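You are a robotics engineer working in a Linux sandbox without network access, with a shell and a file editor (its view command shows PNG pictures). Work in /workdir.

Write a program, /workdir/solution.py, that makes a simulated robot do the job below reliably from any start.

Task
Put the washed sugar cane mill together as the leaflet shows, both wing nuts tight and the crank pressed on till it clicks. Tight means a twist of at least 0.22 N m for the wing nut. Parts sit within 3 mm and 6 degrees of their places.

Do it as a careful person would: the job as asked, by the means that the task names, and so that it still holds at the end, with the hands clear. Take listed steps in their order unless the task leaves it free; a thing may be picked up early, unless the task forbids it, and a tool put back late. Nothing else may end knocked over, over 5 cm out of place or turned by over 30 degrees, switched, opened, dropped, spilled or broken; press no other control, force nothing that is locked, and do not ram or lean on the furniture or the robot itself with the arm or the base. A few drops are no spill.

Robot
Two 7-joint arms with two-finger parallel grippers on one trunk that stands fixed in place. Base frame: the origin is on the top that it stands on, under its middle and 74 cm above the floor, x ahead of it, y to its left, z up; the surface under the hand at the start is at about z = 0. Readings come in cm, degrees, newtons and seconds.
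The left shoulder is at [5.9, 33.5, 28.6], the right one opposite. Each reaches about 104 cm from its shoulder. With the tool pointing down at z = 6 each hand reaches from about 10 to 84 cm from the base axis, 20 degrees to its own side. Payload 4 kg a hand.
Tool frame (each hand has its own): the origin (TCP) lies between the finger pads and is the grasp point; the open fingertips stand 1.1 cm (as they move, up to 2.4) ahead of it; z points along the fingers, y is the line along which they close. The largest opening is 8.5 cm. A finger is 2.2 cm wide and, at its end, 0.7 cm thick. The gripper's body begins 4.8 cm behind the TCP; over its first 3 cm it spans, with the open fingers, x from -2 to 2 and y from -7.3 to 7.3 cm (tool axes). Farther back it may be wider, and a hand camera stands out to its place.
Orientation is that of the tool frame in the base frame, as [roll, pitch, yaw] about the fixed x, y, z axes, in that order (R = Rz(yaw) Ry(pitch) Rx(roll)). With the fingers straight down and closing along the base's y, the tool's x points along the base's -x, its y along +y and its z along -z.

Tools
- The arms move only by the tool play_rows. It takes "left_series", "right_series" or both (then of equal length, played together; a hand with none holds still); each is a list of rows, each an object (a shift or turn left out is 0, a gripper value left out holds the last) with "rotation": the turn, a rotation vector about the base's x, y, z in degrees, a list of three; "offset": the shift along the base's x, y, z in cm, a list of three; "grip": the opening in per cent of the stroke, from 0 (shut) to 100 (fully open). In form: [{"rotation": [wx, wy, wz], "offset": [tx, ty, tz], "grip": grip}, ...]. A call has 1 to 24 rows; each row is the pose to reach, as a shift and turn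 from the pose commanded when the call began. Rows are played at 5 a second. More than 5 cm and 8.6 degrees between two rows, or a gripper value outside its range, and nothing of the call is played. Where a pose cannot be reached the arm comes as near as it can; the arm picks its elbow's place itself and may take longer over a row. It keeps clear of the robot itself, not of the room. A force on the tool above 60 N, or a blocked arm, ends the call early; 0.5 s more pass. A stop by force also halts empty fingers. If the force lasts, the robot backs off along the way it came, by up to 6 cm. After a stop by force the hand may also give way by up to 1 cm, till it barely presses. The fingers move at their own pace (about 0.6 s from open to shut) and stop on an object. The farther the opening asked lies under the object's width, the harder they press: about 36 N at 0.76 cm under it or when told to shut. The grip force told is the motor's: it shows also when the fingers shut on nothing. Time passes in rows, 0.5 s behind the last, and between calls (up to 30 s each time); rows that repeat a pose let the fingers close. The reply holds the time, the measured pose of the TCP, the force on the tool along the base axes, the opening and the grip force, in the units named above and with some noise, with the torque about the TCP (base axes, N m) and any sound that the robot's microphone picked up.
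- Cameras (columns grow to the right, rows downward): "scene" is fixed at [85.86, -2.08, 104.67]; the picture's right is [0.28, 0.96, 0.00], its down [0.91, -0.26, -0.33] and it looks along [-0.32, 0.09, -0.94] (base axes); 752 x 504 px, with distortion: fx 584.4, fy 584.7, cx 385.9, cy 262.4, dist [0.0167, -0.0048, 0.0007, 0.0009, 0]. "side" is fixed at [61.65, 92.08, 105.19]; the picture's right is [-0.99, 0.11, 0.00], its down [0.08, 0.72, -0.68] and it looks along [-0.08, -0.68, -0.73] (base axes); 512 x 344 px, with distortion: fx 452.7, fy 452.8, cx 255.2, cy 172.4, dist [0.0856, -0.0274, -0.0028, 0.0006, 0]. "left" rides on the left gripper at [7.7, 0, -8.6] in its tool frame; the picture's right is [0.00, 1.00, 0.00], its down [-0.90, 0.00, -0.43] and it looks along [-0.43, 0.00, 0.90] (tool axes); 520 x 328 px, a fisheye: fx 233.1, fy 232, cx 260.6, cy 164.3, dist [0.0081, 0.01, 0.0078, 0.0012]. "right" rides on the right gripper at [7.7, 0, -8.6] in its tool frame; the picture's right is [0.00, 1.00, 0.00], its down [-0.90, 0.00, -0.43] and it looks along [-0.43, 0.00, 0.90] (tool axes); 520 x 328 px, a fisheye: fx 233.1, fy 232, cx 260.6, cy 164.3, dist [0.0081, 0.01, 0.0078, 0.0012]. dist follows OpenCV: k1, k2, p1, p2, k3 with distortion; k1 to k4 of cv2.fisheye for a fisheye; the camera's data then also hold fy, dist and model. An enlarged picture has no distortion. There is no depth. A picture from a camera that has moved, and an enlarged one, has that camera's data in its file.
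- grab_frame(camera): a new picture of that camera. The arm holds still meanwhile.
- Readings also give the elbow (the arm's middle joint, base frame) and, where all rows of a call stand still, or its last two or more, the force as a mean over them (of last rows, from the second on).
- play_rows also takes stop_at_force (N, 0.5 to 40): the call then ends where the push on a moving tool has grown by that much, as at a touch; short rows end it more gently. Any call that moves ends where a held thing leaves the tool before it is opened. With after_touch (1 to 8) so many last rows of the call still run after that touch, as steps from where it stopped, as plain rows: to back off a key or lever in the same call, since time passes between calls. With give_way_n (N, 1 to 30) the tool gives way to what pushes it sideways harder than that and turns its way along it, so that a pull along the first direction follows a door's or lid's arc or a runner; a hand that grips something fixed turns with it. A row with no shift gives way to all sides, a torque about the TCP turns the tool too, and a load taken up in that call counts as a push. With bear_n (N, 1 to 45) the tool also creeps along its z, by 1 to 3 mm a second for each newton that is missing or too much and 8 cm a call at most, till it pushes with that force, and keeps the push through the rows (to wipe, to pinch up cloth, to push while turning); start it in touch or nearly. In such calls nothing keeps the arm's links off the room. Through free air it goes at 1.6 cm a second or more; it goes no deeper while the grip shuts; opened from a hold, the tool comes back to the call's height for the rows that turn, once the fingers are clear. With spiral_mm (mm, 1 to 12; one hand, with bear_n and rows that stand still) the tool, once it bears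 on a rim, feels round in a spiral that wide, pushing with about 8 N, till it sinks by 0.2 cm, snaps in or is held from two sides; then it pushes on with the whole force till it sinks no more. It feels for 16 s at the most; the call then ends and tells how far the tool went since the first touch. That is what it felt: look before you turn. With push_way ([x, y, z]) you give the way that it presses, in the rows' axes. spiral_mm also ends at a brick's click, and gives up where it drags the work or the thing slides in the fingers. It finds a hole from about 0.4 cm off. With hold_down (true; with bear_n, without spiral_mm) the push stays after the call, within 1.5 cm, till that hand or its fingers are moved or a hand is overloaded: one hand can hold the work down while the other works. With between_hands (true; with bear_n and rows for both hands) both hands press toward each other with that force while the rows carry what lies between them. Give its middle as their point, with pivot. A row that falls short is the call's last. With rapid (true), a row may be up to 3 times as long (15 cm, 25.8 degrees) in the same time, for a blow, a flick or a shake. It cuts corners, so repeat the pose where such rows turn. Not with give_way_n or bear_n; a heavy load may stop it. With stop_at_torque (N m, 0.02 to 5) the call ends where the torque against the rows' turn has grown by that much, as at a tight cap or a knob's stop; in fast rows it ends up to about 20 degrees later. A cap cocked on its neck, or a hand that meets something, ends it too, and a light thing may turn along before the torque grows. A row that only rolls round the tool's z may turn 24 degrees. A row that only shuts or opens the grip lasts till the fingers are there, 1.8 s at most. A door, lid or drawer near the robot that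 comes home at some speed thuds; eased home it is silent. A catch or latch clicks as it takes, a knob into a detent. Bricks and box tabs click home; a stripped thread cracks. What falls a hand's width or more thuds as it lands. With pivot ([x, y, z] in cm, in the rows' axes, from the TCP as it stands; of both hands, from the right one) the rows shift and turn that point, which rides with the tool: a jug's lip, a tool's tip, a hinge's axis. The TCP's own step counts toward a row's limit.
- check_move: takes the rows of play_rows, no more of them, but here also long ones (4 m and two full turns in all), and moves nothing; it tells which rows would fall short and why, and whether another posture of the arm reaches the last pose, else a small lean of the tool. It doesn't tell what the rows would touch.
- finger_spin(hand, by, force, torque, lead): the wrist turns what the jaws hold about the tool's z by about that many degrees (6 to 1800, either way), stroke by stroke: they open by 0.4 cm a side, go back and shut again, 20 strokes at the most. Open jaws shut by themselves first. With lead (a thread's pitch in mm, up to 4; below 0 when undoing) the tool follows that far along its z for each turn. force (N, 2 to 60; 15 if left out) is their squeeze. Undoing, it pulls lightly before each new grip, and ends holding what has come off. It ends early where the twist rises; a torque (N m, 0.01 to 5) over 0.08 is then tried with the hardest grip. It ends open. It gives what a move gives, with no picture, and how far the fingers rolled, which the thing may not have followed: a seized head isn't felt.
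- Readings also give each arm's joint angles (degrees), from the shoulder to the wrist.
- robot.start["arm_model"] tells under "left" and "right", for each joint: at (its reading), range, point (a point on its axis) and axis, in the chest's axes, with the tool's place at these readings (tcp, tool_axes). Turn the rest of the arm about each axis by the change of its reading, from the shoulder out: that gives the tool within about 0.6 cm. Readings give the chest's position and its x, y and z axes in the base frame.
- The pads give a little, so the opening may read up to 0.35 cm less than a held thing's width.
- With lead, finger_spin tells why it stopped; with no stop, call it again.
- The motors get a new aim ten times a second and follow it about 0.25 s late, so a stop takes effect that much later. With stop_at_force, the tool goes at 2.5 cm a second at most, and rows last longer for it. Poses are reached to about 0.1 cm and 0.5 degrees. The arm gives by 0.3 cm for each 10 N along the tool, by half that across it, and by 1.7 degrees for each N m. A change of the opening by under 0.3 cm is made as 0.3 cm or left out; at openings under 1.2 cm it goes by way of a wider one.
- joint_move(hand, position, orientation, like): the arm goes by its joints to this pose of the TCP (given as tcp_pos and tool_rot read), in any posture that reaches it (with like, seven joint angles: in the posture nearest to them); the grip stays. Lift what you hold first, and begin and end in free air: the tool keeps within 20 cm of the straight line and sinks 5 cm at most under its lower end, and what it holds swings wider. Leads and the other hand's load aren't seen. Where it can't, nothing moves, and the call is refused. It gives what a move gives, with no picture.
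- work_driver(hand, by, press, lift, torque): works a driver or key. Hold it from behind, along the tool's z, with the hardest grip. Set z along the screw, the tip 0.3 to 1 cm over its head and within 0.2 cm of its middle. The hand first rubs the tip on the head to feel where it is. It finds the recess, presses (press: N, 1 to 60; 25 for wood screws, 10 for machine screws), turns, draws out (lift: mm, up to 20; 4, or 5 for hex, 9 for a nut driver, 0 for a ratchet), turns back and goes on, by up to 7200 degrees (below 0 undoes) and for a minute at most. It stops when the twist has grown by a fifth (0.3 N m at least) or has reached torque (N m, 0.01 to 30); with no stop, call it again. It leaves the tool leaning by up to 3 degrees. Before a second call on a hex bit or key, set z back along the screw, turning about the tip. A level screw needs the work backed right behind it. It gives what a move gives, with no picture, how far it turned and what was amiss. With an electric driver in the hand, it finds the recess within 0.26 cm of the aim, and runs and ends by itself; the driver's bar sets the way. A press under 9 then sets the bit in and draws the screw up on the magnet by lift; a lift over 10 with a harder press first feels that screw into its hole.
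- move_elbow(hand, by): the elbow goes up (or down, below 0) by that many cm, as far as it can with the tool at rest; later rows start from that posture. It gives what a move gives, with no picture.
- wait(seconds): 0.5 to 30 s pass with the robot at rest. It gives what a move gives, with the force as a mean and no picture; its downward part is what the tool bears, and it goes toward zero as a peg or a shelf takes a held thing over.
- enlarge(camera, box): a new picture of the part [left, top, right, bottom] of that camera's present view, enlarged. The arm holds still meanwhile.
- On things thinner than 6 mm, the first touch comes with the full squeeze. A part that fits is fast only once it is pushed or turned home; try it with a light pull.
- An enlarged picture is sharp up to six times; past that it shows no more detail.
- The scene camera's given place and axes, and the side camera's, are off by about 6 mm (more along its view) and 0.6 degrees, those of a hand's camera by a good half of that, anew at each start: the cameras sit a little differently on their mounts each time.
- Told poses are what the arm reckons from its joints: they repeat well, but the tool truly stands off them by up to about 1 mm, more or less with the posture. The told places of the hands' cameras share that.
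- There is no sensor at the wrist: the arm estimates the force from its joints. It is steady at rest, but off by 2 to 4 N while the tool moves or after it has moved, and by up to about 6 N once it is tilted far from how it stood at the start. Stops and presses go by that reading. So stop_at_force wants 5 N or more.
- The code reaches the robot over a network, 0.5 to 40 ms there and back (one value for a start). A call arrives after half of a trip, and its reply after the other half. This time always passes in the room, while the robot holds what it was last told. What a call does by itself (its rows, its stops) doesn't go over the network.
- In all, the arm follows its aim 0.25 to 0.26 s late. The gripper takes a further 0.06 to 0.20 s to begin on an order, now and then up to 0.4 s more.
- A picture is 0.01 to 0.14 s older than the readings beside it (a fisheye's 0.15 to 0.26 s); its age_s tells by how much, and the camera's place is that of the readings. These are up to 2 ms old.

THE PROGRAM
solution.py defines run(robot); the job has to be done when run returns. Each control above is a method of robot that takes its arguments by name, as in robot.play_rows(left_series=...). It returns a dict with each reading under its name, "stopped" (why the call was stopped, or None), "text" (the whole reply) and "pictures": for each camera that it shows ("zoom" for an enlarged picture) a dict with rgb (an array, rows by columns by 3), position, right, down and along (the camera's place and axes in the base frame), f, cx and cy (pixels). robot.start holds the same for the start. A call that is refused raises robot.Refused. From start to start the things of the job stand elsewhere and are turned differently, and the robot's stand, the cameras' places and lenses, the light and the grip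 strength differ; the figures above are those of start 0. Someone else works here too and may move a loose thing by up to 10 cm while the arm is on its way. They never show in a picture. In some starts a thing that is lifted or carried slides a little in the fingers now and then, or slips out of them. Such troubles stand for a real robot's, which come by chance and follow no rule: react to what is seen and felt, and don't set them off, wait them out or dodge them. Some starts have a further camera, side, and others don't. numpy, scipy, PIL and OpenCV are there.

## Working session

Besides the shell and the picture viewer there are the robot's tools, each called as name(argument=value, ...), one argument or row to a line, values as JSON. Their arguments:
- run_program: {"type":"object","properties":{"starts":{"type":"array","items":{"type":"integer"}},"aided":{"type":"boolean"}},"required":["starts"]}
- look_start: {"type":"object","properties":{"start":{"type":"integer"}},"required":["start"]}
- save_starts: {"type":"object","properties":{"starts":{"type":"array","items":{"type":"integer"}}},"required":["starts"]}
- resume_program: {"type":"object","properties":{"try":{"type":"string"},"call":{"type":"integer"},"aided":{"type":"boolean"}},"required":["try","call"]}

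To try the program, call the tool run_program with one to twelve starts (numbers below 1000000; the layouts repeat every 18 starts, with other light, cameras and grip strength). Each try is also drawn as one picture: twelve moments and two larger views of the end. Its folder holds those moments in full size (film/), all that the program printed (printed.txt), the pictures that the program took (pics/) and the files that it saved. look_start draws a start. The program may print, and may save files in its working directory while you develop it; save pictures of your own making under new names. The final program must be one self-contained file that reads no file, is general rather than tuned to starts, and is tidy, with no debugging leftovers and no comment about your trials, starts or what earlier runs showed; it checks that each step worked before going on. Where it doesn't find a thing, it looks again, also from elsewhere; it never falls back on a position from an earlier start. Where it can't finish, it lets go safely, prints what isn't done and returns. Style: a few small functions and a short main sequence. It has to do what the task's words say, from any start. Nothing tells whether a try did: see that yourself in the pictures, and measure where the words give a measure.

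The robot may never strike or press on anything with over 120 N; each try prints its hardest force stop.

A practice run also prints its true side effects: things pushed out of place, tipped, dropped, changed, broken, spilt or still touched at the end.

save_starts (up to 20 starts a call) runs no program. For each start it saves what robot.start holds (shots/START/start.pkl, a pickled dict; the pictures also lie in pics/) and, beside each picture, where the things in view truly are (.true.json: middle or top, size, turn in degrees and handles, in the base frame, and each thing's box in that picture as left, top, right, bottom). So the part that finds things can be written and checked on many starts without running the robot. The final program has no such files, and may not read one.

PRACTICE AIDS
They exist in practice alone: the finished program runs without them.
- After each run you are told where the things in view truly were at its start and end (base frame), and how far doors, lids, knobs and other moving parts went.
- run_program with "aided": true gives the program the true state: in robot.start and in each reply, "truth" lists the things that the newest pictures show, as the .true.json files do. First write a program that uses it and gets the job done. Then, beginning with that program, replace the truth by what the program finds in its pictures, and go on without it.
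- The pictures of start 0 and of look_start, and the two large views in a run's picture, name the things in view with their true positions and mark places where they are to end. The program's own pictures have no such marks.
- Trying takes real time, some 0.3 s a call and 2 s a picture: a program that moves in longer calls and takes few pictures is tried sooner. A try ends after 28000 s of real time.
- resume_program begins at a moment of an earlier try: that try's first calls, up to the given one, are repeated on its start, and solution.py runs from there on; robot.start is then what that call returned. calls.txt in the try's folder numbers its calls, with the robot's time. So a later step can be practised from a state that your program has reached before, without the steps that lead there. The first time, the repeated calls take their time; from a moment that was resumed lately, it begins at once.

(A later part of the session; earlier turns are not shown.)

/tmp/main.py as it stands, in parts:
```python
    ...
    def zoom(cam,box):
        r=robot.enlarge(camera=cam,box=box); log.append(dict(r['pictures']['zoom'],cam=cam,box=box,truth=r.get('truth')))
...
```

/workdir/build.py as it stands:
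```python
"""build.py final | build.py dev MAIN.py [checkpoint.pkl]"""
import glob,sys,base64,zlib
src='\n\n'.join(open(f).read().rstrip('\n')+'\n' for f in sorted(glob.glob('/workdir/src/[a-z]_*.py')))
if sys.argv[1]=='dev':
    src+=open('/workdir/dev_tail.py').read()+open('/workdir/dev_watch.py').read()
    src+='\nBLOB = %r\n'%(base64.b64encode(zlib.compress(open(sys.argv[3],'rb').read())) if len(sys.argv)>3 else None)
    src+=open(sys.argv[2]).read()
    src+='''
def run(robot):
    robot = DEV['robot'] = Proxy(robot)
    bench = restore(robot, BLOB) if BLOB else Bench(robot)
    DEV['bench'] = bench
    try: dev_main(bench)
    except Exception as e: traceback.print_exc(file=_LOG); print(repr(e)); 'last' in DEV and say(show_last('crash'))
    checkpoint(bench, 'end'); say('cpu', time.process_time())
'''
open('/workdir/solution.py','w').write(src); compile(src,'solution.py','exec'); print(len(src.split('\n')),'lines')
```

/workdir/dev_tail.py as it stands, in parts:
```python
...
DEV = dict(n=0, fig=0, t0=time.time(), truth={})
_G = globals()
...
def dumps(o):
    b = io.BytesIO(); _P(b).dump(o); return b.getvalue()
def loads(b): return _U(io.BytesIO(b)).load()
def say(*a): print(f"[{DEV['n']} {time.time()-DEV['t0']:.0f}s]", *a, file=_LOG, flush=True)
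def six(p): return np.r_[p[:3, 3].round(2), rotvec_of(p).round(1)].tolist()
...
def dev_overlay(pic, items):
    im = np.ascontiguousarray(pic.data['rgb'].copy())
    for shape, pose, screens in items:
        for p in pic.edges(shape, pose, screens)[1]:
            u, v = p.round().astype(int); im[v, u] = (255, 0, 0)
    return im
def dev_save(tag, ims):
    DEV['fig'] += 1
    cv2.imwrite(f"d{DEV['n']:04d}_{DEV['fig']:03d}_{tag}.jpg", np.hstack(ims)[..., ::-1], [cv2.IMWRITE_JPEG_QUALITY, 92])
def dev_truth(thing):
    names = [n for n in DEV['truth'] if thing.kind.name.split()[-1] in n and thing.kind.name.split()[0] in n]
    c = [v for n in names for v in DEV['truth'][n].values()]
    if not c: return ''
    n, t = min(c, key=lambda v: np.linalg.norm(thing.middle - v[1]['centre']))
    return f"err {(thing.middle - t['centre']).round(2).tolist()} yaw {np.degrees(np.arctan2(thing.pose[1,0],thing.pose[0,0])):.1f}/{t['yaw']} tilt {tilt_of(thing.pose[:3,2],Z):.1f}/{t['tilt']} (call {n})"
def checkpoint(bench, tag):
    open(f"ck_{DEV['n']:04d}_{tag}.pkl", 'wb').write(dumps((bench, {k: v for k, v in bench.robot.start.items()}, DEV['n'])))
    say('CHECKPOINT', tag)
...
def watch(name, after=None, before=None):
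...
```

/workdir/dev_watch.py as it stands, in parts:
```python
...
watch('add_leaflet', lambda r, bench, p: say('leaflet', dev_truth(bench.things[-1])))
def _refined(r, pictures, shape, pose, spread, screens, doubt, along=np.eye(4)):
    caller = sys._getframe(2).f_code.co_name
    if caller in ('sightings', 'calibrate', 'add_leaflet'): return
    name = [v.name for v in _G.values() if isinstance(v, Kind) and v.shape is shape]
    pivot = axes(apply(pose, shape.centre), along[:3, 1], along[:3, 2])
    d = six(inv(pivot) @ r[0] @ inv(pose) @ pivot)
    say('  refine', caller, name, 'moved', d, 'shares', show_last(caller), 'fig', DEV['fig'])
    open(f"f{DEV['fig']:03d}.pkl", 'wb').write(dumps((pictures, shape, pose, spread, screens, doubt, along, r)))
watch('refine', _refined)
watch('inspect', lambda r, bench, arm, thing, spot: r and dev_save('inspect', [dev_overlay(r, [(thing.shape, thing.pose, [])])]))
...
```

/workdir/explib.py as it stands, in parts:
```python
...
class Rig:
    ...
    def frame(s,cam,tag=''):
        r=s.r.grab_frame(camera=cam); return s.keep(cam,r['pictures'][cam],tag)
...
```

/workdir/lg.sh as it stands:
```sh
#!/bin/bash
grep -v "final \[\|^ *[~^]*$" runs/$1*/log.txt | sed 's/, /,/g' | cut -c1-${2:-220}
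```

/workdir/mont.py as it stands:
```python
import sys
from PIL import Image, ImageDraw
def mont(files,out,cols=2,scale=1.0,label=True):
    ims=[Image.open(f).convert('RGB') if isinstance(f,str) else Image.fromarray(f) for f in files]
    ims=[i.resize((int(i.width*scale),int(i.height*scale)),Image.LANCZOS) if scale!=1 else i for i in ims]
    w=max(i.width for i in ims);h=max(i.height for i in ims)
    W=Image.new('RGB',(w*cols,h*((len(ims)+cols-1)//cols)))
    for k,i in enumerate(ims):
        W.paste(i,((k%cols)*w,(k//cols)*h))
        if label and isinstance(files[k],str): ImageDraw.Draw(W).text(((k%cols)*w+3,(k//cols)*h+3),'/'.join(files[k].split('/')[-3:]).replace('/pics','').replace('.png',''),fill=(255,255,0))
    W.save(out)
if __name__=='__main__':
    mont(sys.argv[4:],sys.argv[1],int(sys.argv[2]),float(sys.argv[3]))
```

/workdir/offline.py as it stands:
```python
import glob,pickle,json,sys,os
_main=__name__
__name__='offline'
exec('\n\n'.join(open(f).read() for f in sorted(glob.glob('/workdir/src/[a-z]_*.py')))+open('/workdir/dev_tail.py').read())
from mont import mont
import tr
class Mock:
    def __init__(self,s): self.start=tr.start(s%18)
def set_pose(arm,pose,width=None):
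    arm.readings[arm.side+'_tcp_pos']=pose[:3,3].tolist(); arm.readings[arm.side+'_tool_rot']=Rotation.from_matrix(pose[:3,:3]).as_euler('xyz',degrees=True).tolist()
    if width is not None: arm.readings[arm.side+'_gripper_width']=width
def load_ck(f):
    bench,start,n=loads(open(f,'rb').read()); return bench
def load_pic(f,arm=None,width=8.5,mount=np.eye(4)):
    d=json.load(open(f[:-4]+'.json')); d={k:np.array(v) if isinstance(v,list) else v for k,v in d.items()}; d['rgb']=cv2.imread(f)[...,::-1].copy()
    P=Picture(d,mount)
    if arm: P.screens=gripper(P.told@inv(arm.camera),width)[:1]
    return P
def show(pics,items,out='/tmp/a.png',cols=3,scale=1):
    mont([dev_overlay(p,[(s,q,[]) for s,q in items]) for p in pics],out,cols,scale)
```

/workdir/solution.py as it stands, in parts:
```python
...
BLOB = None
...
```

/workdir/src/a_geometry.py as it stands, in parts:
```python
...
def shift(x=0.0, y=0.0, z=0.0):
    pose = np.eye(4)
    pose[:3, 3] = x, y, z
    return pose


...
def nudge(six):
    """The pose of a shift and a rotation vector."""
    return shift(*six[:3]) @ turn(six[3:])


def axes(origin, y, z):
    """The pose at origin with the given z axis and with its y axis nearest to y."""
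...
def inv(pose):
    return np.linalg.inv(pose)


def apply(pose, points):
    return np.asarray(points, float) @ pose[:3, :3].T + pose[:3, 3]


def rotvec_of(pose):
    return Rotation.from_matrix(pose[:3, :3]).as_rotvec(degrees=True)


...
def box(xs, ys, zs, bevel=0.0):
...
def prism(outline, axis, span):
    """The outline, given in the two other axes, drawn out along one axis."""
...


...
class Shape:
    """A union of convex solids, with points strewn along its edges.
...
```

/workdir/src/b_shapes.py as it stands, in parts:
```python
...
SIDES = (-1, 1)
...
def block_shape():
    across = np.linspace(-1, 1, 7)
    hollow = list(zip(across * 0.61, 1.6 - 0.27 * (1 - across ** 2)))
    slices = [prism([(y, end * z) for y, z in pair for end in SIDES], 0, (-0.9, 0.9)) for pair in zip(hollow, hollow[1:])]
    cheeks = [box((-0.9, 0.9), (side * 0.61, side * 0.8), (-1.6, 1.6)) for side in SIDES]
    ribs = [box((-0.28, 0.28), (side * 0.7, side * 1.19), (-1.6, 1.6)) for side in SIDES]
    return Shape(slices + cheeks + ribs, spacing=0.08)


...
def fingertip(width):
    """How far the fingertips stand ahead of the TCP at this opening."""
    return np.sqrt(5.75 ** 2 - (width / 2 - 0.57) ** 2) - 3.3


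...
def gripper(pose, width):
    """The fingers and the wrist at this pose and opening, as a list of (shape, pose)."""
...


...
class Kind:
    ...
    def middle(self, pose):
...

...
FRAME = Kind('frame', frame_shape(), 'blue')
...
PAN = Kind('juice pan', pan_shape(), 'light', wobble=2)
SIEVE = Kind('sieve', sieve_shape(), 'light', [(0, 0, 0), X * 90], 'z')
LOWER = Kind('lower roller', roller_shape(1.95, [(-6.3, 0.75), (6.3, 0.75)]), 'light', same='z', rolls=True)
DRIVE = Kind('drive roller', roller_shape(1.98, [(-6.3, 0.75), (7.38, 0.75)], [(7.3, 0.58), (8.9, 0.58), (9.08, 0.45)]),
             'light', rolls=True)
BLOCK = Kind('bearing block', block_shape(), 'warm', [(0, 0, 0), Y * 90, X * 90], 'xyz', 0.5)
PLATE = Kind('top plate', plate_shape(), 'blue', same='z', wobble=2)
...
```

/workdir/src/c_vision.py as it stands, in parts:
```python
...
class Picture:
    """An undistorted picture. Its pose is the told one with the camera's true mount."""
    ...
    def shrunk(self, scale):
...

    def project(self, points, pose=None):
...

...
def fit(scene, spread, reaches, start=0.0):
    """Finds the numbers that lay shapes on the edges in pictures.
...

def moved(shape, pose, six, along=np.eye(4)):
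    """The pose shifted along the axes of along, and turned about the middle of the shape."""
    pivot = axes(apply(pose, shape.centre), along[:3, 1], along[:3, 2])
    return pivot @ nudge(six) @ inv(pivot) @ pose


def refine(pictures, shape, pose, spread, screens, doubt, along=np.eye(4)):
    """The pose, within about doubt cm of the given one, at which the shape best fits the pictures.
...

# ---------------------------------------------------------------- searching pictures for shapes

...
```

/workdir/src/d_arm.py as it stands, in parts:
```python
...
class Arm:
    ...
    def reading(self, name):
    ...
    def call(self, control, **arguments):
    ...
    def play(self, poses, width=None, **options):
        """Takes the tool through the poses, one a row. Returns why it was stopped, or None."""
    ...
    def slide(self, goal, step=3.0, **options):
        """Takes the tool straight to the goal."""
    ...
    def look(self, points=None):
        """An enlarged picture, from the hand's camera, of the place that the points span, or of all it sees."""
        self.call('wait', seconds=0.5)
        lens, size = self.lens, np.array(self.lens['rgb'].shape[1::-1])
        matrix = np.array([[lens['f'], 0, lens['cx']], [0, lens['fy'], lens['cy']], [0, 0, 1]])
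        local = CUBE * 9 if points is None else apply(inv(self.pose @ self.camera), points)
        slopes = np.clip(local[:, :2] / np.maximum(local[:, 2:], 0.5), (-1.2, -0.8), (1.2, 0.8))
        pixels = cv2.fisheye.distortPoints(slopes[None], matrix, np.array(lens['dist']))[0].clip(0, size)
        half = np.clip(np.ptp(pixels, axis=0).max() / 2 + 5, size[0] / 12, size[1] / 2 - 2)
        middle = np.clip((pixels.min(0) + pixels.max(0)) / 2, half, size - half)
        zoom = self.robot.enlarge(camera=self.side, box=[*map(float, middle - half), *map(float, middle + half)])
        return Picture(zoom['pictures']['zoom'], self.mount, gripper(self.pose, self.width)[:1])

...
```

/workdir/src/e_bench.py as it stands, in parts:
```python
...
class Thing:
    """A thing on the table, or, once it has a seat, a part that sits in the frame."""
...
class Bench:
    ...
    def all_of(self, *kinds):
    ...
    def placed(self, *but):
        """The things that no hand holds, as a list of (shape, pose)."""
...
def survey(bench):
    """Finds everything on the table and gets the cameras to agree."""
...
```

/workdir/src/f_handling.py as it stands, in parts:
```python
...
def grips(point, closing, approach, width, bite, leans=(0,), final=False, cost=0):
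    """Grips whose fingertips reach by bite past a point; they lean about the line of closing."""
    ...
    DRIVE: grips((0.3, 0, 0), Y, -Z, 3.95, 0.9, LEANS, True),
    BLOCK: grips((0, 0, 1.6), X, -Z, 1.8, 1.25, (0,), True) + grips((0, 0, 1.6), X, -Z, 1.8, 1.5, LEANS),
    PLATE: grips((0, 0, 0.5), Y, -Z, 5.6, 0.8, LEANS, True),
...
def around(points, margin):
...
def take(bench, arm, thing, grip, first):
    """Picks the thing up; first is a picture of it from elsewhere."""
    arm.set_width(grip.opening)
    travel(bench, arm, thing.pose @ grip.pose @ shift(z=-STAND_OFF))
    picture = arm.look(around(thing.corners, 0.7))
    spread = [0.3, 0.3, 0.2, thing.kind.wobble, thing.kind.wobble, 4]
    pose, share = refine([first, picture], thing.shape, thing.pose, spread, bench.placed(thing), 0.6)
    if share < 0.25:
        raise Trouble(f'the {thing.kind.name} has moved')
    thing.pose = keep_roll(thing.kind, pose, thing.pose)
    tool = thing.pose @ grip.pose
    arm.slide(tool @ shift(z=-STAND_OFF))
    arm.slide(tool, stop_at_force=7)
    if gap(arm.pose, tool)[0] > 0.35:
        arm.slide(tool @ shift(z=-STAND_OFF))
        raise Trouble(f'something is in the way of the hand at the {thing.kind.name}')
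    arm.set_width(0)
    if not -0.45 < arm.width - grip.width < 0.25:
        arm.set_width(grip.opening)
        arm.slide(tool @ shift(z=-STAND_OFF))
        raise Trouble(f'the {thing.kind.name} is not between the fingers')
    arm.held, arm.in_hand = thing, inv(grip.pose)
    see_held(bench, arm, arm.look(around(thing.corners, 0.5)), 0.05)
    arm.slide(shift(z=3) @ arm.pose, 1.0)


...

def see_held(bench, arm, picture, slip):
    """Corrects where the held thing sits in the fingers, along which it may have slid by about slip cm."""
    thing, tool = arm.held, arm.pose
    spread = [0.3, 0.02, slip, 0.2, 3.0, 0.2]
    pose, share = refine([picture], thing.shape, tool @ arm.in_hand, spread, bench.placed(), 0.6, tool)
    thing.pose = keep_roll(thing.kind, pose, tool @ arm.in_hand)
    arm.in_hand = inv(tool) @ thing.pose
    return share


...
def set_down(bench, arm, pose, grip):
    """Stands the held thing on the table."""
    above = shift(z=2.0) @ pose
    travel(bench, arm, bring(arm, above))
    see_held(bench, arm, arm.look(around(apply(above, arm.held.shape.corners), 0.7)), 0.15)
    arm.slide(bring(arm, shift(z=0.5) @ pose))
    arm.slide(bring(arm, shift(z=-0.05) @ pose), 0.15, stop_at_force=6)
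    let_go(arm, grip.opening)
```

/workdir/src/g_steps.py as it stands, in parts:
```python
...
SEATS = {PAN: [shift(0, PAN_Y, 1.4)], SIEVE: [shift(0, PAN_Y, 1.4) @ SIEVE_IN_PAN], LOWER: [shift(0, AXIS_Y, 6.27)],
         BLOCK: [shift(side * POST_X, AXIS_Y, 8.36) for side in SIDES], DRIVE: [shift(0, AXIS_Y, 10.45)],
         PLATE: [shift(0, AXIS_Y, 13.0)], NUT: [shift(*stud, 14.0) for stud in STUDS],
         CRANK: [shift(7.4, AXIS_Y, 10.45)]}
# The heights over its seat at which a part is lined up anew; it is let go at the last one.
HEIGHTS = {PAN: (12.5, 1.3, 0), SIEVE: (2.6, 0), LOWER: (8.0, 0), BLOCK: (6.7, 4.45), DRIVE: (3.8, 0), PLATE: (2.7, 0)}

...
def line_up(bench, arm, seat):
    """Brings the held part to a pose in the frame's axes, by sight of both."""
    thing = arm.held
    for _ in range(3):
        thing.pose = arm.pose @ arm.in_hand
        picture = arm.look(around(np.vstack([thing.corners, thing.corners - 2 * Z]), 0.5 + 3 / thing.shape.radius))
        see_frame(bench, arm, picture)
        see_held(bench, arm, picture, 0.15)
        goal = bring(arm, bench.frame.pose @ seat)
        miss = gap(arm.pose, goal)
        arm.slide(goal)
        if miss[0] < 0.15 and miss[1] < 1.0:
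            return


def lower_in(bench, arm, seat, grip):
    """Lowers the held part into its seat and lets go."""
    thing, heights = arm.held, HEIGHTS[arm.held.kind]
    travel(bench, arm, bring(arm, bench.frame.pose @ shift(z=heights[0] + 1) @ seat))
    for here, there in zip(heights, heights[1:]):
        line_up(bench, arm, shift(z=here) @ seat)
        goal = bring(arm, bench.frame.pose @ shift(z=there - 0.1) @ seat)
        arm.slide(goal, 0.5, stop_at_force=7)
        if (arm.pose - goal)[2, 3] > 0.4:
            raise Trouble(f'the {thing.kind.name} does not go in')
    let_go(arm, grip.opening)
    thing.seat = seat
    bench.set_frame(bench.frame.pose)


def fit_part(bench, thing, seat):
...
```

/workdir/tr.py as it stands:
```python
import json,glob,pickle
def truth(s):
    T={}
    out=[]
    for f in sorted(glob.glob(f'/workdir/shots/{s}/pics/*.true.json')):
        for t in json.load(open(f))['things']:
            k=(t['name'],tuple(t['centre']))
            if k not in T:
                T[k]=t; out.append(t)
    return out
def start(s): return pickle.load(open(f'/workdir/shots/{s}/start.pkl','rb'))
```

View /tmp/a.png

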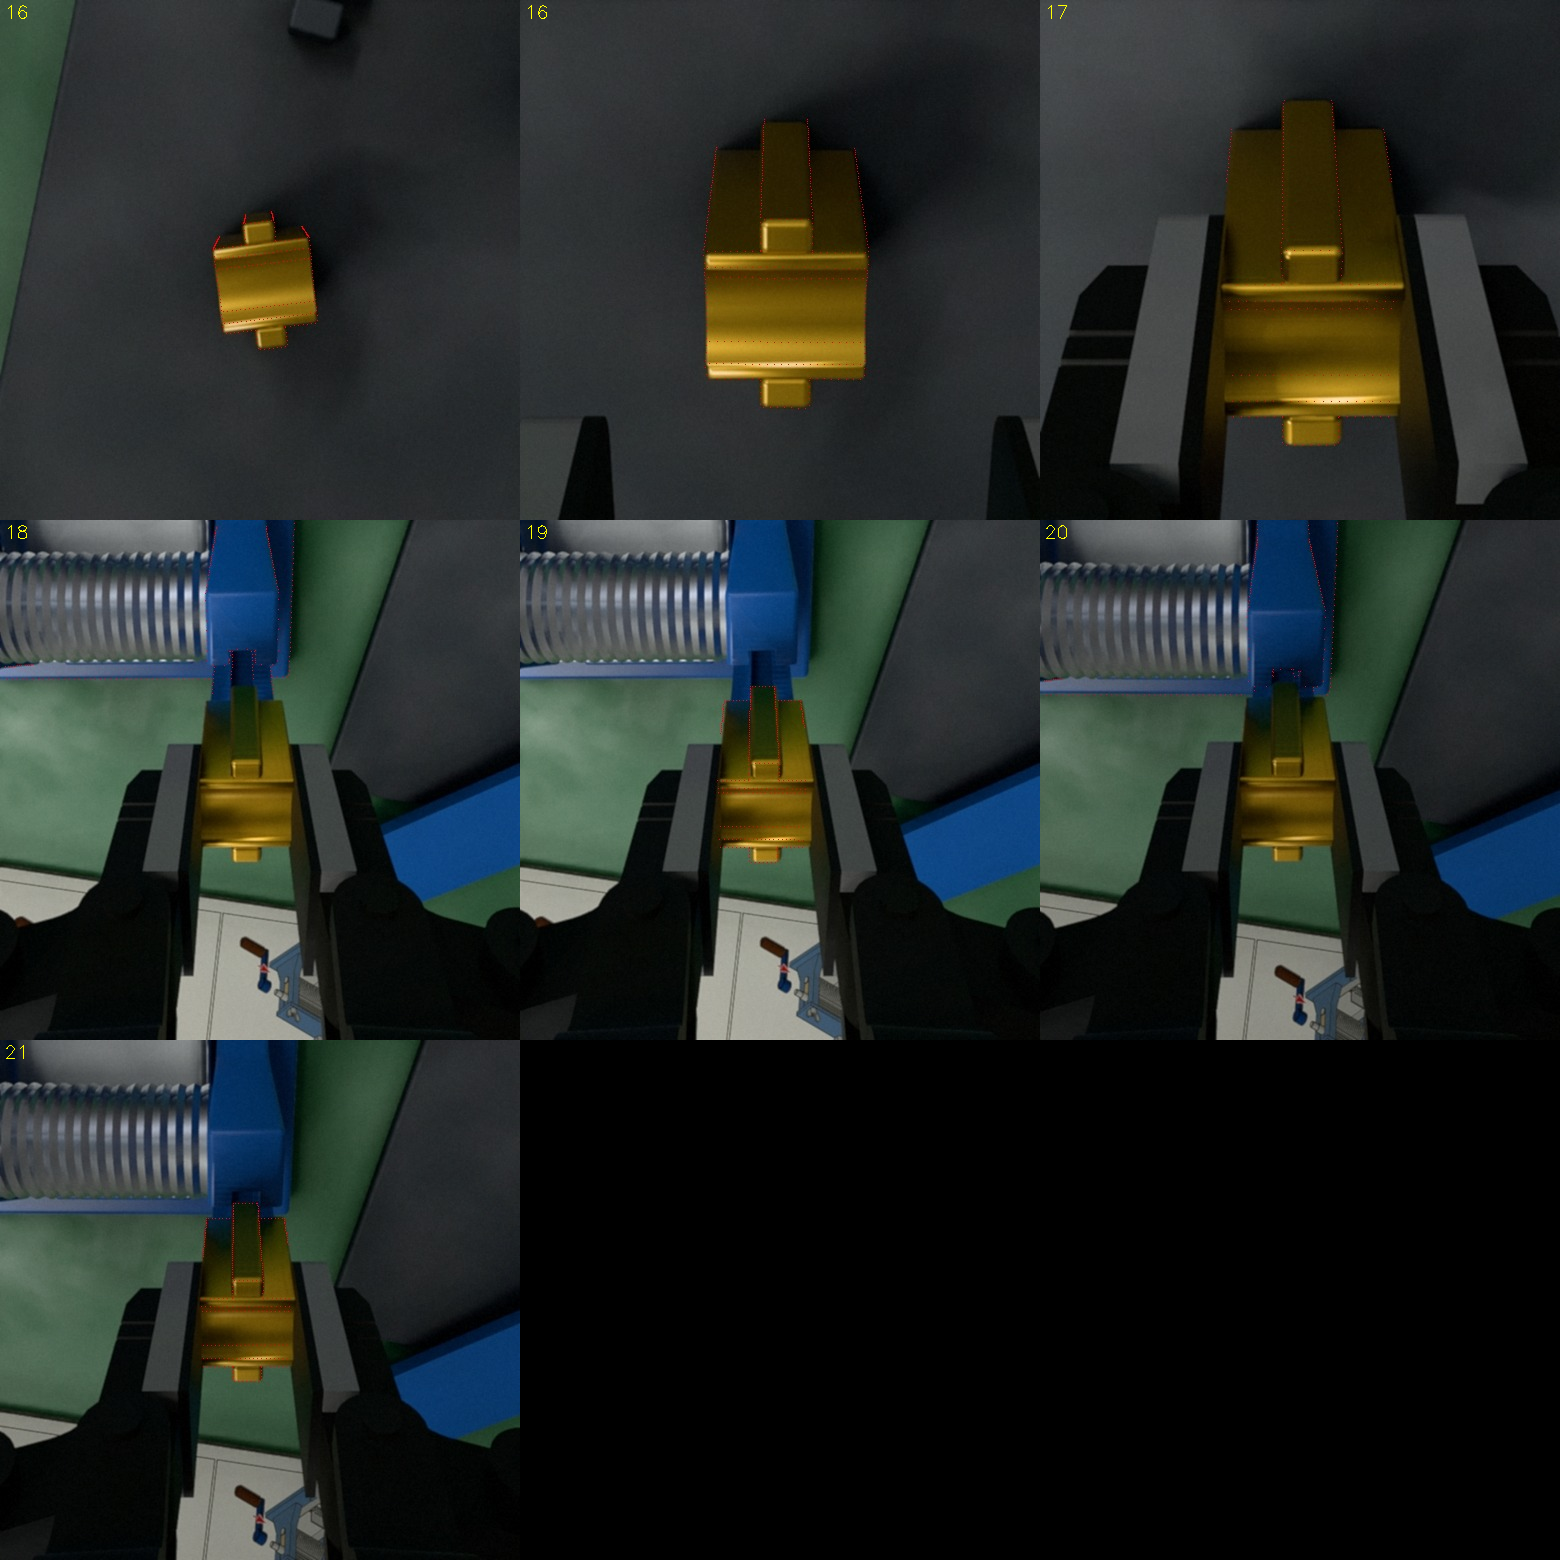

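```bash
cd /workdir && cat > /tmp/t1.py <<'EOF'
exec(open('/workdir/offline.py').read())
def blk(b,hx=0.9,hy=0.8,hz=1.6,rx=0.28,ry=1.19,rz=1.6):
    across = np.linspace(-1, 1, 7)
    hollow = list(zip(across * 0.61, hz - 0.27 * (1 - across ** 2)))
    slices = [prism([(y, end * z) for y, z in pair for end in SIDES], 0, (-hx, hx)) for pair in zip(hollow, hollow[1:])]
    cheeks = [box((-hx, hx), (side * 0.58, side * hy), (-hz, hz), b) for side in SIDES]
    ribs = [box((-rx, rx), (side * 0.65, side * ry), (-rz, rz), b) for side in SIDES]
    return Shape([], slices + cheeks + ribs, spacing=0.08)
F={k:loads(open(f'runs/015_start4/f{k:03d}.pkl','rb').read()) for k in (16,17,19,21)}
pics,shape,pose,spread,screens,doubt,along,res=F[17]
ih=inv(along)@pose
print(six(ih))
ims=[]
for name,sh in [('old',BLOCK.shape),('b.05',blk(0.05)),('b.08',blk(0.08))]:
    print(name)
    for k in (17,19,21):
        pics,shape,pose,spread,screens,doubt,along,res=F[k]
        p,s=refine(pics,sh,along@ih,[0.5,0.1,0.5,0.2,3,0.2],screens,0.6,along)
        print(k,six(inv(along@ih)@p) , six(inv(along)@p)[:3],round(s,2))
        if name=='b.05':
            im=dev_overlay(pics[0],[(sh,p,[])]); c=pics[0].project(p[:3,3]).astype(int); h=190 if k==17 else 110
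            ims.append(cv2.resize(im[max(0,c[1]-h):c[1]+h,c[0]-h:c[0]+h],(600,600),interpolation=cv2.INTER_CUBIC))
mont(ims,'/tmp/a.png',3,1)
EOF
python3 /tmp/t1.py
```

```text
[-0.0, 0.0, 2.79, -127.3, 127.3, 0.0]
old
17 [-0.02, 0.02, -0.07, -0.1, -0.0, 0.0] [-0.02, 0.02, 2.86] 0.52
19 [-0.08, 0.12, -0.22, -0.2, -0.1, 0.0] [-0.12, 0.08, 3.01] 0.69
21 [-0.05, 0.14, -0.23, 0.2, -0.1, -0.0] [-0.14, 0.05, 3.02] 0.7
b.05
17 [-0.03, -0.14, 0.15, 2.7, -0.0, 0.0] [0.14, 0.03, 2.64] 0.48
19 [-0.03, 0.35, -0.03, -1.2, -0.0, 0.0] [-0.35, 0.03, 2.82] 0.34
21 [-0.05, 0.05, -0.1, 0.4, -0.1, -0.0] [-0.05, 0.05, 2.89] 0.8
b.08
17 [-0.02, -0.08, 0.09, 0.4, -0.0, -0.0] [0.08, 0.02, 2.7] 0.55
19 [-0.08, -0.02, -0.02, -0.0, -0.1, 0.0] [0.02, 0.08, 2.81] 0.73
21 [-0.05, 0.01, -0.04, 0.1, -0.1, 0.0] [-0.01, 0.05, 2.83] 0.81
```

View /tmp/a.png

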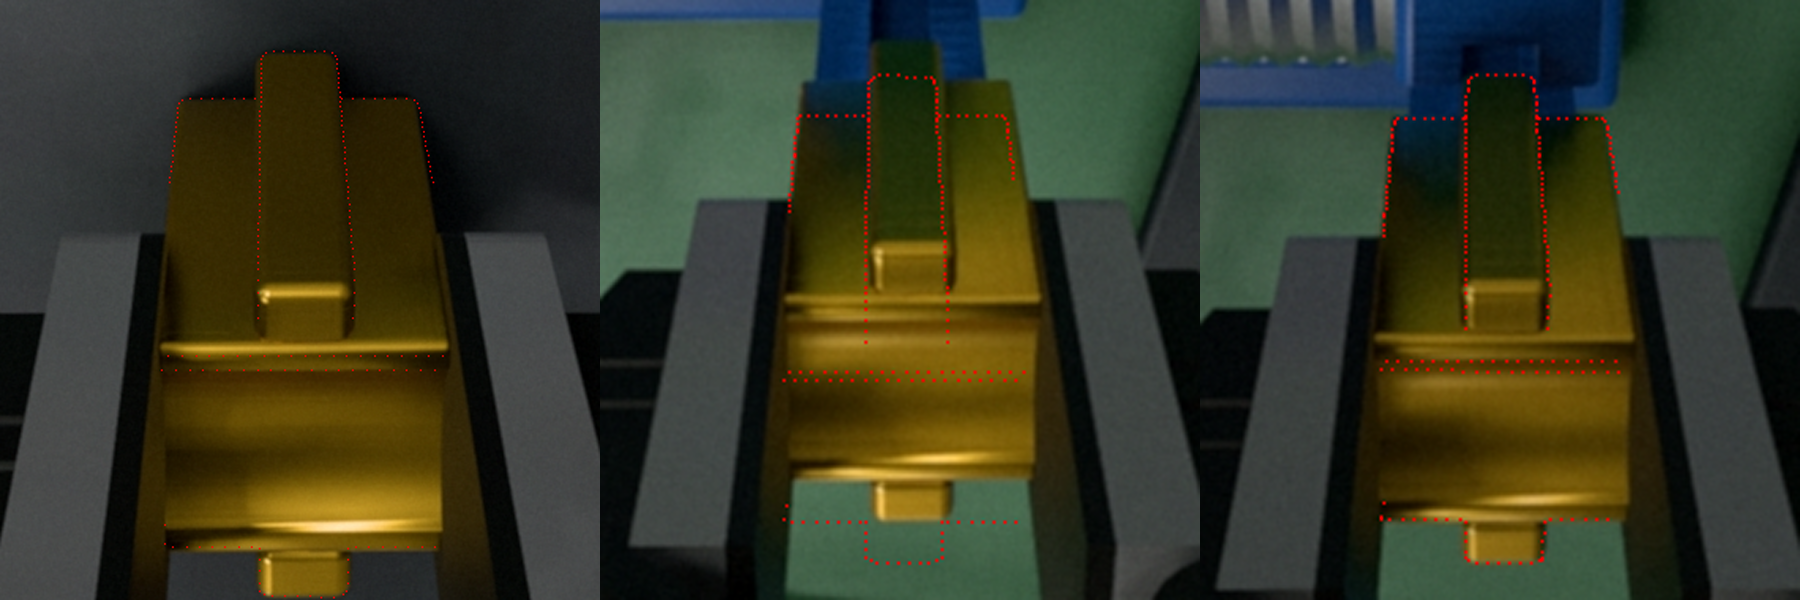

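```bash
cd /workdir && cat > /tmp/t2.py <<'EOF'
exec(open('/workdir/offline.py').read())
for k in (3,5,7,10,12,14,17,19,21):
    pics,shape,pose,spread,screens,doubt,along,res=loads(open(f'runs/015_start4/f{k:03d}.pkl','rb').read())
    p=pics[0]; d=p.data
    print(k,np.r_[(inv(along)@p.told)[:3,3].round(3),rotvec_of(inv(along)@p.told).round(2)],round(p.f),p.middle.round(1),six(p.mount), d.get('age_s'))
print(d.keys(), d['position'],d['along'])
EOF
python3 /tmp/t2.py; ls runs/015_start4 runs/015_start4/pics | head -80
```

```text
3 [ 7.640e+00  3.800e-02 -8.703e+00 -2.000e+01 -1.997e+01  8.838e+01] 639 [253.3 162.9] [-0.16, 0.06, 1.14, 0.4, -0.1, -0.1] 0.214
5 [ 7.640e+00 -2.000e-02 -8.659e+00 -2.004e+01 -2.006e+01  8.840e+01] 496 [248.5 186.3] [-0.16, 0.06, 1.14, 0.4, -0.1, -0.1] 0.197
7 [ 7.613e+00  1.900e-02 -8.680e+00 -1.996e+01 -1.999e+01  8.838e+01] 496 [250.8 178.6] [-0.16, 0.06, 1.14, 0.4, -0.1, -0.1] 0.223
10 [ 7.708e+00  4.600e-02 -8.610e+00 -2.001e+01 -1.995e+01  8.839e+01] 421 [257.1 193.4] [0.01, 0.18, 0.26, -0.0, 0.3, -0.0] 0.17
12 [ 7.671e+00 -6.000e-03 -8.654e+00 -1.993e+01 -1.996e+01  8.843e+01] 359 [259.8 202.6] [0.01, 0.18, 0.26, -0.0, 0.3, -0.0] 0.184
14 [ 7.648e+00  1.200e-02 -8.691e+00 -1.989e+01 -1.994e+01  8.844e+01] 353 [262.1 202.6] [0.01, 0.18, 0.26, -0.0, 0.3, -0.0] 0.186
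17 [ 7.694e+00 -8.000e-03 -8.697e+00 -2.005e+01 -1.997e+01  8.844e+01] 1141 [251.9  75.1] [-0.16, 0.06, 1.14, 0.4, -0.1, -0.1] 0.202
19 [ 7.710e+00  4.000e-02 -8.676e+00 -2.002e+01 -1.997e+01  8.838e+01] 585 [235.8 152.2] [-0.16, 0.06, 1.14, 0.4, -0.1, -0.1] 0.205
21 [ 7.687e+00  1.200e-02 -8.667e+00 -2.003e+01 -2.000e+01  8.841e+01] 594 [236.8 148.7] [-0.16, 0.06, 1.14, 0.4, -0.1, -0.1] 0.21
dict_keys(['position', 'right', 'down', 'along', 'f', 'cx', 'cy', 'age_s', 'rgb']) [ 57.19 -10.9   26.76] [-0.413  -0.098  -0.9055]
runs/015_start4:
calls.txt
ck_0120_sieve.pkl
ck_0149_roller.pkl
ck_0176_end.pkl
d0098_001_inspect.jpg
d0103_002_take.jpg
d0108_003_see_held.jpg
d0113_004_see_frame.jpg
d0113_005_see_held.jpg
d0116_006_see_frame.jpg
d0116_007_see_held.jpg
d0127_008_inspect.jpg
d0132_009_take.jpg
d0137_010_see_held.jpg
d0142_011_see_frame.jpg
d0142_012_see_held.jpg
d0145_013_see_frame.jpg
d0145_014_see_held.jpg
d0156_015_inspect.jpg
d0161_016_take.jpg
d0166_017_see_held.jpg
d0171_018_see_frame.jpg
d0171_019_see_held.jpg
d0174_020_see_frame.jpg
d0174_021_see_held.jpg
d0176_022_crash.jpg
f002.pkl
f003.pkl
f004.pkl
f005.pkl
f006.pkl
f007.pkl
f009.pkl
f010.pkl
f011.pkl
f012.pkl
f013.pkl
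f014.pkl
f016.pkl
f017.pkl
f018.pkl
f019.pkl
f020.pkl
f021.pkl
film
film.png
log.txt
pics
printed.txt
solution.py

runs/015_start4/pics:
109_zoom.json
109_zoom.png
111_zoom.json
111_zoom.png
117_zoom.json
117_zoom.png
122_zoom.json
122_zoom.png
128_zoom.json
128_zoom.png
133_zoom.json
133_zoom.png
137_zoom.json
137_zoom.png
149_zoom.json
149_zoom.png
155_zoom.json
155_zoom.png
160_zoom.json
160_zoom.png
166_zoom.json
166_zoom.png
169_zoom.json
169_zoom.png
182_zoom.json
182_zoom.png
187_zoom.json
```

```bash
cd /workdir && tail -8 runs/015_start4/calls.txt; cat > /tmp/m.py <<'EOF'
def dev_main(bench):
    arm=bench.right; r=bench.robot
    for i in range(4):
        a=r.wait(seconds=0.5); b=r.enlarge(camera='right',box=[200,100,300,200])
        say(a['right_tcp_pos'],a['right_tool_rot'],'|',b.get('right_tcp_pos'),b.get('right_tool_rot'),b['pictures']['zoom']['position'],b['pictures']['zoom']['along'], a['right_wrist_force'])
    arm.readings.update(a)
    arm.slide(shift(z=0.2)@arm.pose)
    say(six(inv(bench.frame.pose)@arm.pose@arm.in_hand))
    rep=arm.call('play_rows',right_series=[{}]*3,bear_n=6,spiral_mm=4)
    say(rep['time_s'],six(inv(bench.frame.pose)@arm.pose@arm.in_hand),arm.reading('wrist_force'))
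    p=arm.look(around(apply(arm.pose@arm.in_hand,BLOCK.shape.corners),3))
    dev_save('after',[dev_overlay(p,[(FRAME.shape,bench.frame.pose,[])])])
    say(DEV['truth'].keys())
    for n in DEV['truth']:
        if 'block' in n or 'frame' in n: say(n,[(v[0],v[1]['centre'],v[1]['yaw'],v[1]['tilt']) for v in DEV['truth'][n].values()])
EOF
python3 build.py dev /tmp/m.py runs/015_start4/ck_0176_end.pkl
```

```text
169 247.0 s play_rows
170 248.0 s wait
171 248.1 s enlarge
172 249.0 s play_rows
173 250.1 s wait
174 250.1 s enlarge
175 251.1 s play_rows
176 252.3 s play_rows
1402 lines
```

resume_program(
  try="015_start4",
  call=176,
  aided=true,
)

```text
start 4: the program ran to its end; ended at 263 s after 12 calls; force stops 0; side effects: mill frame is still touched; mill block1 is still touched; picture: runs/016_start4/film.png
truly, at the start (base frame, cm): blue mill frame middle [52.2, -6.7, 7.6], turned 102.0 degrees; juice pan middle [50.5, -40.3, 1.9], turned 90.0 degrees; sieve plate middle [58.0, -27.0, 2.9], turned 90.0 degrees; grooved lower roller middle [47.5, 25.5, 2.8], turned 179.0 degrees; fluted drive roller middle [40.0, 26.9, 2.8], turned -180.0 degrees; brass bearing block middle [54.3, -46.8, 1.6], turned 79.0 degrees; brass bearing block middle [52.3, -24.7, 2.4], turned 112.0 degrees; blue top plate middle [38.8, -28.2, 1.6], turned 137.0 degrees; wing nut middle [55.3, 31.5, 1.6], turned -87.0 degrees; wing nut middle [56.9, 41.3, 0.8], turned 154.0 degrees; mill crank middle [59.1, 22.3, 2.1], turned 180.0 degrees; long dark parts board middle [51.0, 26.5, 0.8], turned 90.0 degrees; wide dark parts board middle [50.5, -32.5, 0.9], turned 90.0 degrees; cane mill leaflet middle [19.2, -6.0, 13.3], turned 91.0 degrees
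truly, at the end (base frame, cm): blue mill frame middle [52.2, -6.7, 7.6], turned 102.0 degrees; juice pan middle [52.5, -6.5, 2.5], turned 102.0 degrees; sieve plate middle [55.9, -5.7, 3.9], turned 102.0 degrees; grooved lower roller middle [48.6, -7.6, 6.4], turned 13.0 degrees; fluted drive roller middle [40.0, 26.9, 2.8], turned -178.0 degrees; brass bearing block middle [54.3, -46.8, 1.6], turned 79.0 degrees; brass bearing block middle [49.7, -12.6, 12.3], turned 103.0 degrees; blue top plate middle [38.8, -28.2, 1.6], turned 137.0 degrees; wing nut middle [55.4, 31.2, 1.5], turned -87.0 degrees; wing nut middle [56.9, 41.3, 0.8], turned 154.0 degrees; mill crank middle [59.1, 22.3, 2.1], turned 180.0 degrees; wide dark parts board middle [50.5, -32.5, 0.9], turned 90.0 degrees; cane mill leaflet middle [19.2, -6.0, 13.3], turned 91.0 degrees; long dark parts board middle [51.0, 26.5, 0.8], turned 90.0 degrees
```

```bash
cd /workdir && ./lg.sh 016 700; cat runs/016_start4/printed.txt | head
```

```text
[178 52s] [49.86,-12.56,17.33] [179.8,0.0,12.6] | None None [ 57.35 -10.9   26.03] [-0.4199 -0.0973 -0.9023] [-2.4,2.9,-1.5]
[180 53s] [49.85,-12.56,17.32] [179.8,0.0,12.5] | None None [ 57.35 -10.91  26.02] [-0.42   -0.0974 -0.9023] [-2.5,2.8,-1.6]
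[182 55s] [49.85,-12.57,17.32] [179.8,0.0,12.5] | None None [ 57.35 -10.91  26.02] [-0.42   -0.0976 -0.9022] [-2.6,2.6,-1.5]
[184 56s] [49.85,-12.57,17.32] [179.7,0.1,12.5] | None None [ 57.35 -10.91  26.02] [-0.4201 -0.0977 -0.9022] [-2.6,2.5,-1.6]
[185 57s] [-5.2,3.73,14.47,0.2,0.0,-0.2]
[186 60s]     play_rows the right tool went since the first touch: [-0.08,-0.06,-2.14] stopped in row 3 (right hand): it sank and bears again,or is held from two sides; the commanded pose is now the measured one
[186 60s] 262.1 [-5.18,3.92,12.06,0.5,-0.5,-0.2] [-1.1  3.3  0.4]
[188 62s] dict_keys(['blue mill frame','juice pan','sieve plate','grooved lower roller','fluted drive roller','brass bearing block','blue top plate','wing nut','mill crank','wide dark parts board','cane mill leaflet','long dark parts board'])
[188 62s] blue mill frame [(188,[52.2,-6.7,7.6],102.0,0)]
[188 62s] brass bearing block [(188,[54.3,-46.8,1.6],79.0,0),(184,[49.9,-12.5,14.5],103.0,0),(185,[49.9,-12.5,14.7],103.0,0),(188,[49.7,-12.6,12.3],103.0,1)]
[188 62s] CHECKPOINT end
[188 62s] cpu 1.025588756
```

```bash
cd /workdir && python3 - <<'EOF'
import re
def sub(f,a,b):
    s=open(f).read(); assert a in s,(f,a); open(f,'w').write(s.replace(a,b))
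sub('src/b_shapes.py','''    cheeks = [box((-0.9, 0.9), (side * 0.61, side * 0.8), (-1.6, 1.6)) for side in SIDES]
    ribs = [box((-0.28, 0.28), (side * 0.7, side * 1.19), (-1.6, 1.6)) for side in SIDES]
    return Shape(slices + cheeks + ribs, spacing=0.08)''','''    cheeks = [box((-0.9, 0.9), (side * 0.58, side * 0.8), (-1.6, 1.6), 0.07) for side in SIDES]
    ribs = [box((-0.29, 0.29), (side * 0.65, side * 1.19), (-1.6, 1.6), 0.07) for side in SIDES]
    return Shape([], slices + cheeks + ribs, spacing=0.08)''')
s=open('src/c_vision.py').read()
a=s.index('def moved('); b=s.index('# ---------------------------------------------------------------- searching')
s=s[:a]+'''def moved(shape, pose, six, pivot=None):
    """The pose shifted along the axes of the pivot and turned about them; by default it is the shape's middle."""
    pivot = shift(*apply(pose, shape.centre)) if pivot is None else pivot
    return pivot @ nudge(six) @ inv(pivot) @ pose


def refine(pictures, shape, pose, spread, screens, doubt, pivot=None):
    """The pose, within about doubt cm of the given one, at which the shape best fits the pictures.

    Also returns the share of its edges that the worst of the pictures confirms.
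    """
    middle, results = apply(pose, shape.centre), []
    finest = min(picture.grain(middle) for picture in pictures)
    levels = [[picture.shrunk(picture.grain(middle) / grain) for picture in pictures]
              for grain in (*[doubt / k for k in (4, 10, 25) if doubt / k > 1.4 * finest], finest)]
    for first in range(min(2, len(levels))):
        six = np.zeros(6)
        for level in levels[first:]:
            six, shares = fit(lambda n: [(p, p.pose, shape, moved(shape, pose, n, pivot), screens) for p in level],
                              spread, (5, 4, 3, 2), six)
        results.append((moved(shape, pose, six, pivot), min(shares)))
    return max(results, key=lambda result: result[1])


'''+s[b:]
open('src/c_vision.py','w').write(s)
sub('src/d_arm.py','''        return Picture(zoom['pictures']['zoom'], self.mount, gripper(self.pose, self.width)[:1])''',
'''        told = dict(zip(('right', 'down', 'along', 'position'), (self.pose @ self.camera)[:3].T))
        return Picture({**zoom['pictures']['zoom'], **told}, self.mount, gripper(self.pose, self.width)[:1])''')
sub('src/f_handling.py','''def see_held(bench, arm, picture, slip):
    """Corrects where the held thing sits in the fingers, along which it may have slid by about slip cm."""
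    thing, tool = arm.held, arm.pose
    spread = [0.3, 0.02, slip, 0.2, 3.0, 0.2]
    pose, share = refine([picture], thing.shape, tool @ arm.in_hand, spread, bench.placed(), 0.6, tool)''',
'''def see_held(bench, arm, picture, across=0.03, down=0.3):
    """Corrects where the held thing sits between the pads; it may have slid by about so much across and down."""
    thing, tool = arm.held, arm.pose
    pads = axes(apply(tool, (0, 0, fingertip(arm.width) - 0.7)), tool[:3, 1], Z - tool[:3, 1] * tool[2, 1])
    spread = [across, 0.03, down, 0.2, 3.0, 0.2]
    pose, share = refine([picture], thing.shape, tool @ arm.in_hand, spread, bench.placed(), 0.6, pads)''')
sub('src/f_handling.py',"arm.look(around(thing.corners, 0.5)), 0.05)","arm.look(around(thing.corners, 0.5)), 0.3, 0.02)")
sub('src/f_handling.py',"0.7)), 0.15)","0.7)))")
sub('src/f_handling.py',"BLOCK: grips((0, 0, 1.6), X, -Z, 1.8, 1.25, (0,), True)","BLOCK: grips((0, 0, 1.6), X, -Z, 1.8, 1.0, (0,), True)")
sub('src/g_steps.py',"see_held(bench, arm, picture, 0.15)","see_held(bench, arm, picture)")
sub('src/g_steps.py',"6.27)","6.35)"); sub('src/g_steps.py',"8.36)","8.45)"); sub('src/g_steps.py',"10.45)","10.55)")
sub('src/g_steps.py',"BLOCK: (6.7, 4.45)","BLOCK: (6.6, 4.2)")
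sub('src/g_steps.py','''        if (arm.pose - goal)[2, 3] > 0.4:
            raise''','''        if (arm.pose - goal)[2, 3] > 0.4:
            arm.slide(shift(z=0.2) @ arm.pose)
            arm.play([arm.pose] * 3, bear_n=6, spiral_mm=4, push_way=[0, 0, -1])
        if (arm.pose - goal)[2, 3] > 0.4:
            raise''')
s=open('dev_watch.py').read()
a=s.index('def _refined'); b=s.index("watch('refine'")
s=s[:a]+'''def _refined(r, pictures, shape, pose, spread, screens, doubt, pivot=None):
    caller = sys._getframe(2).f_code.co_name
    if caller in ('sightings', 'calibrate', 'add_leaflet'): return
    name = [v.name for v in _G.values() if isinstance(v, Kind) and v.shape is shape]
    pv = shift(*apply(pose, shape.centre)) if pivot is None else pivot
    d = six(inv(pv) @ r[0] @ inv(pose) @ pv)
    ims = [dev_overlay(p, [(shape, r[0], screens)]) for p in pictures]
    dev_save(caller, ims)
    kind = [v for v in _G.values() if isinstance(v, Kind) and v.shape is shape]
    say('  ', caller, name, 'moved', d, 'share', round(r[1], 2), 'fig', DEV['fig'], dev_truth(Thing(kind[0], r[0])) if kind and shape is not FRAME.shape else '')
    open(f"f{DEV['fig']:03d}.pkl", 'wb').write(dumps((pictures, shape, pose, spread, screens, doubt, pivot, r)))
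'''+s[b:]
open('dev_watch.py','w').write(s)
EOF
cat > /tmp/m.py <<'EOF'
def dev_main(bench):
    if not BLOB: survey(bench); checkpoint(bench,'survey')
    for kind in (PAN,SIEVE,LOWER,BLOCK,DRIVE,PLATE):
        for thing,seat in zip(bench.all_of(kind),SEATS[kind]):
            if thing.seat is None:
                fit_part(bench,thing,seat); checkpoint(bench,kind.name.split()[-1])
EOF
cp /tmp/m.py m_all.py; python3 build.py dev m_all.py runs/015_start4/ck_0149_roller.pkl
```

```text
1405 lines
```

resume_program(
  try="015_start4",
  call=149,
  aided=true,
)

```text
start 4: the program ran to its end; ended at 384 s after 118 calls; force stops 0; side effects: none; picture: runs/017_start4/film.png
truly, at the start (base frame, cm): blue mill frame middle [52.2, -6.7, 7.6], turned 102.0 degrees; juice pan middle [50.5, -40.3, 1.9], turned 90.0 degrees; sieve plate middle [58.0, -27.0, 2.9], turned 90.0 degrees; grooved lower roller middle [47.5, 25.5, 2.8], turned 179.0 degrees; fluted drive roller middle [40.0, 26.9, 2.8], turned -180.0 degrees; brass bearing block middle [54.3, -46.8, 1.6], turned 79.0 degrees; brass bearing block middle [52.3, -24.7, 2.4], turned 112.0 degrees; blue top plate middle [38.8, -28.2, 1.6], turned 137.0 degrees; wing nut middle [55.3, 31.5, 1.6], turned -87.0 degrees; wing nut middle [56.9, 41.3, 0.8], turned 154.0 degrees; mill crank middle [59.1, 22.3, 2.1], turned 180.0 degrees; long dark parts board middle [51.0, 26.5, 0.8], turned 90.0 degrees; wide dark parts board middle [50.5, -32.5, 0.9], turned 90.0 degrees; cane mill leaflet middle [19.2, -6.0, 13.3], turned 91.0 degrees
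truly, at the end (base frame, cm): blue mill frame middle [52.2, -6.7, 7.6], turned 102.0 degrees; juice pan middle [52.5, -6.5, 2.5], turned 102.0 degrees; sieve plate middle [55.9, -5.7, 3.9], turned 102.0 degrees; grooved lower roller middle [48.6, -7.6, 6.4], turned 13.0 degrees; fluted drive roller middle [48.2, -6.0, 10.6], turned 13.0 degrees; brass bearing block middle [47.4, -2.4, 8.5], turned 103.0 degrees; brass bearing block middle [49.7, -12.6, 8.5], turned 103.0 degrees; blue top plate middle [48.6, -7.4, 12.6], turned -77.0 degrees; wing nut middle [55.4, 31.2, 1.5], turned -87.0 degrees; wing nut middle [56.9, 41.3, 0.8], turned 154.0 degrees; mill crank middle [59.1, 22.3, 2.1], turned 180.0 degrees; cane mill leaflet middle [19.2, -6.0, 13.3], turned 91.0 degrees; wide dark parts board middle [50.5, -32.5, 0.9], turned 90.0 degrees; long dark parts board middle [51.0, 26.5, 0.8], turned 90.0 degrees
```

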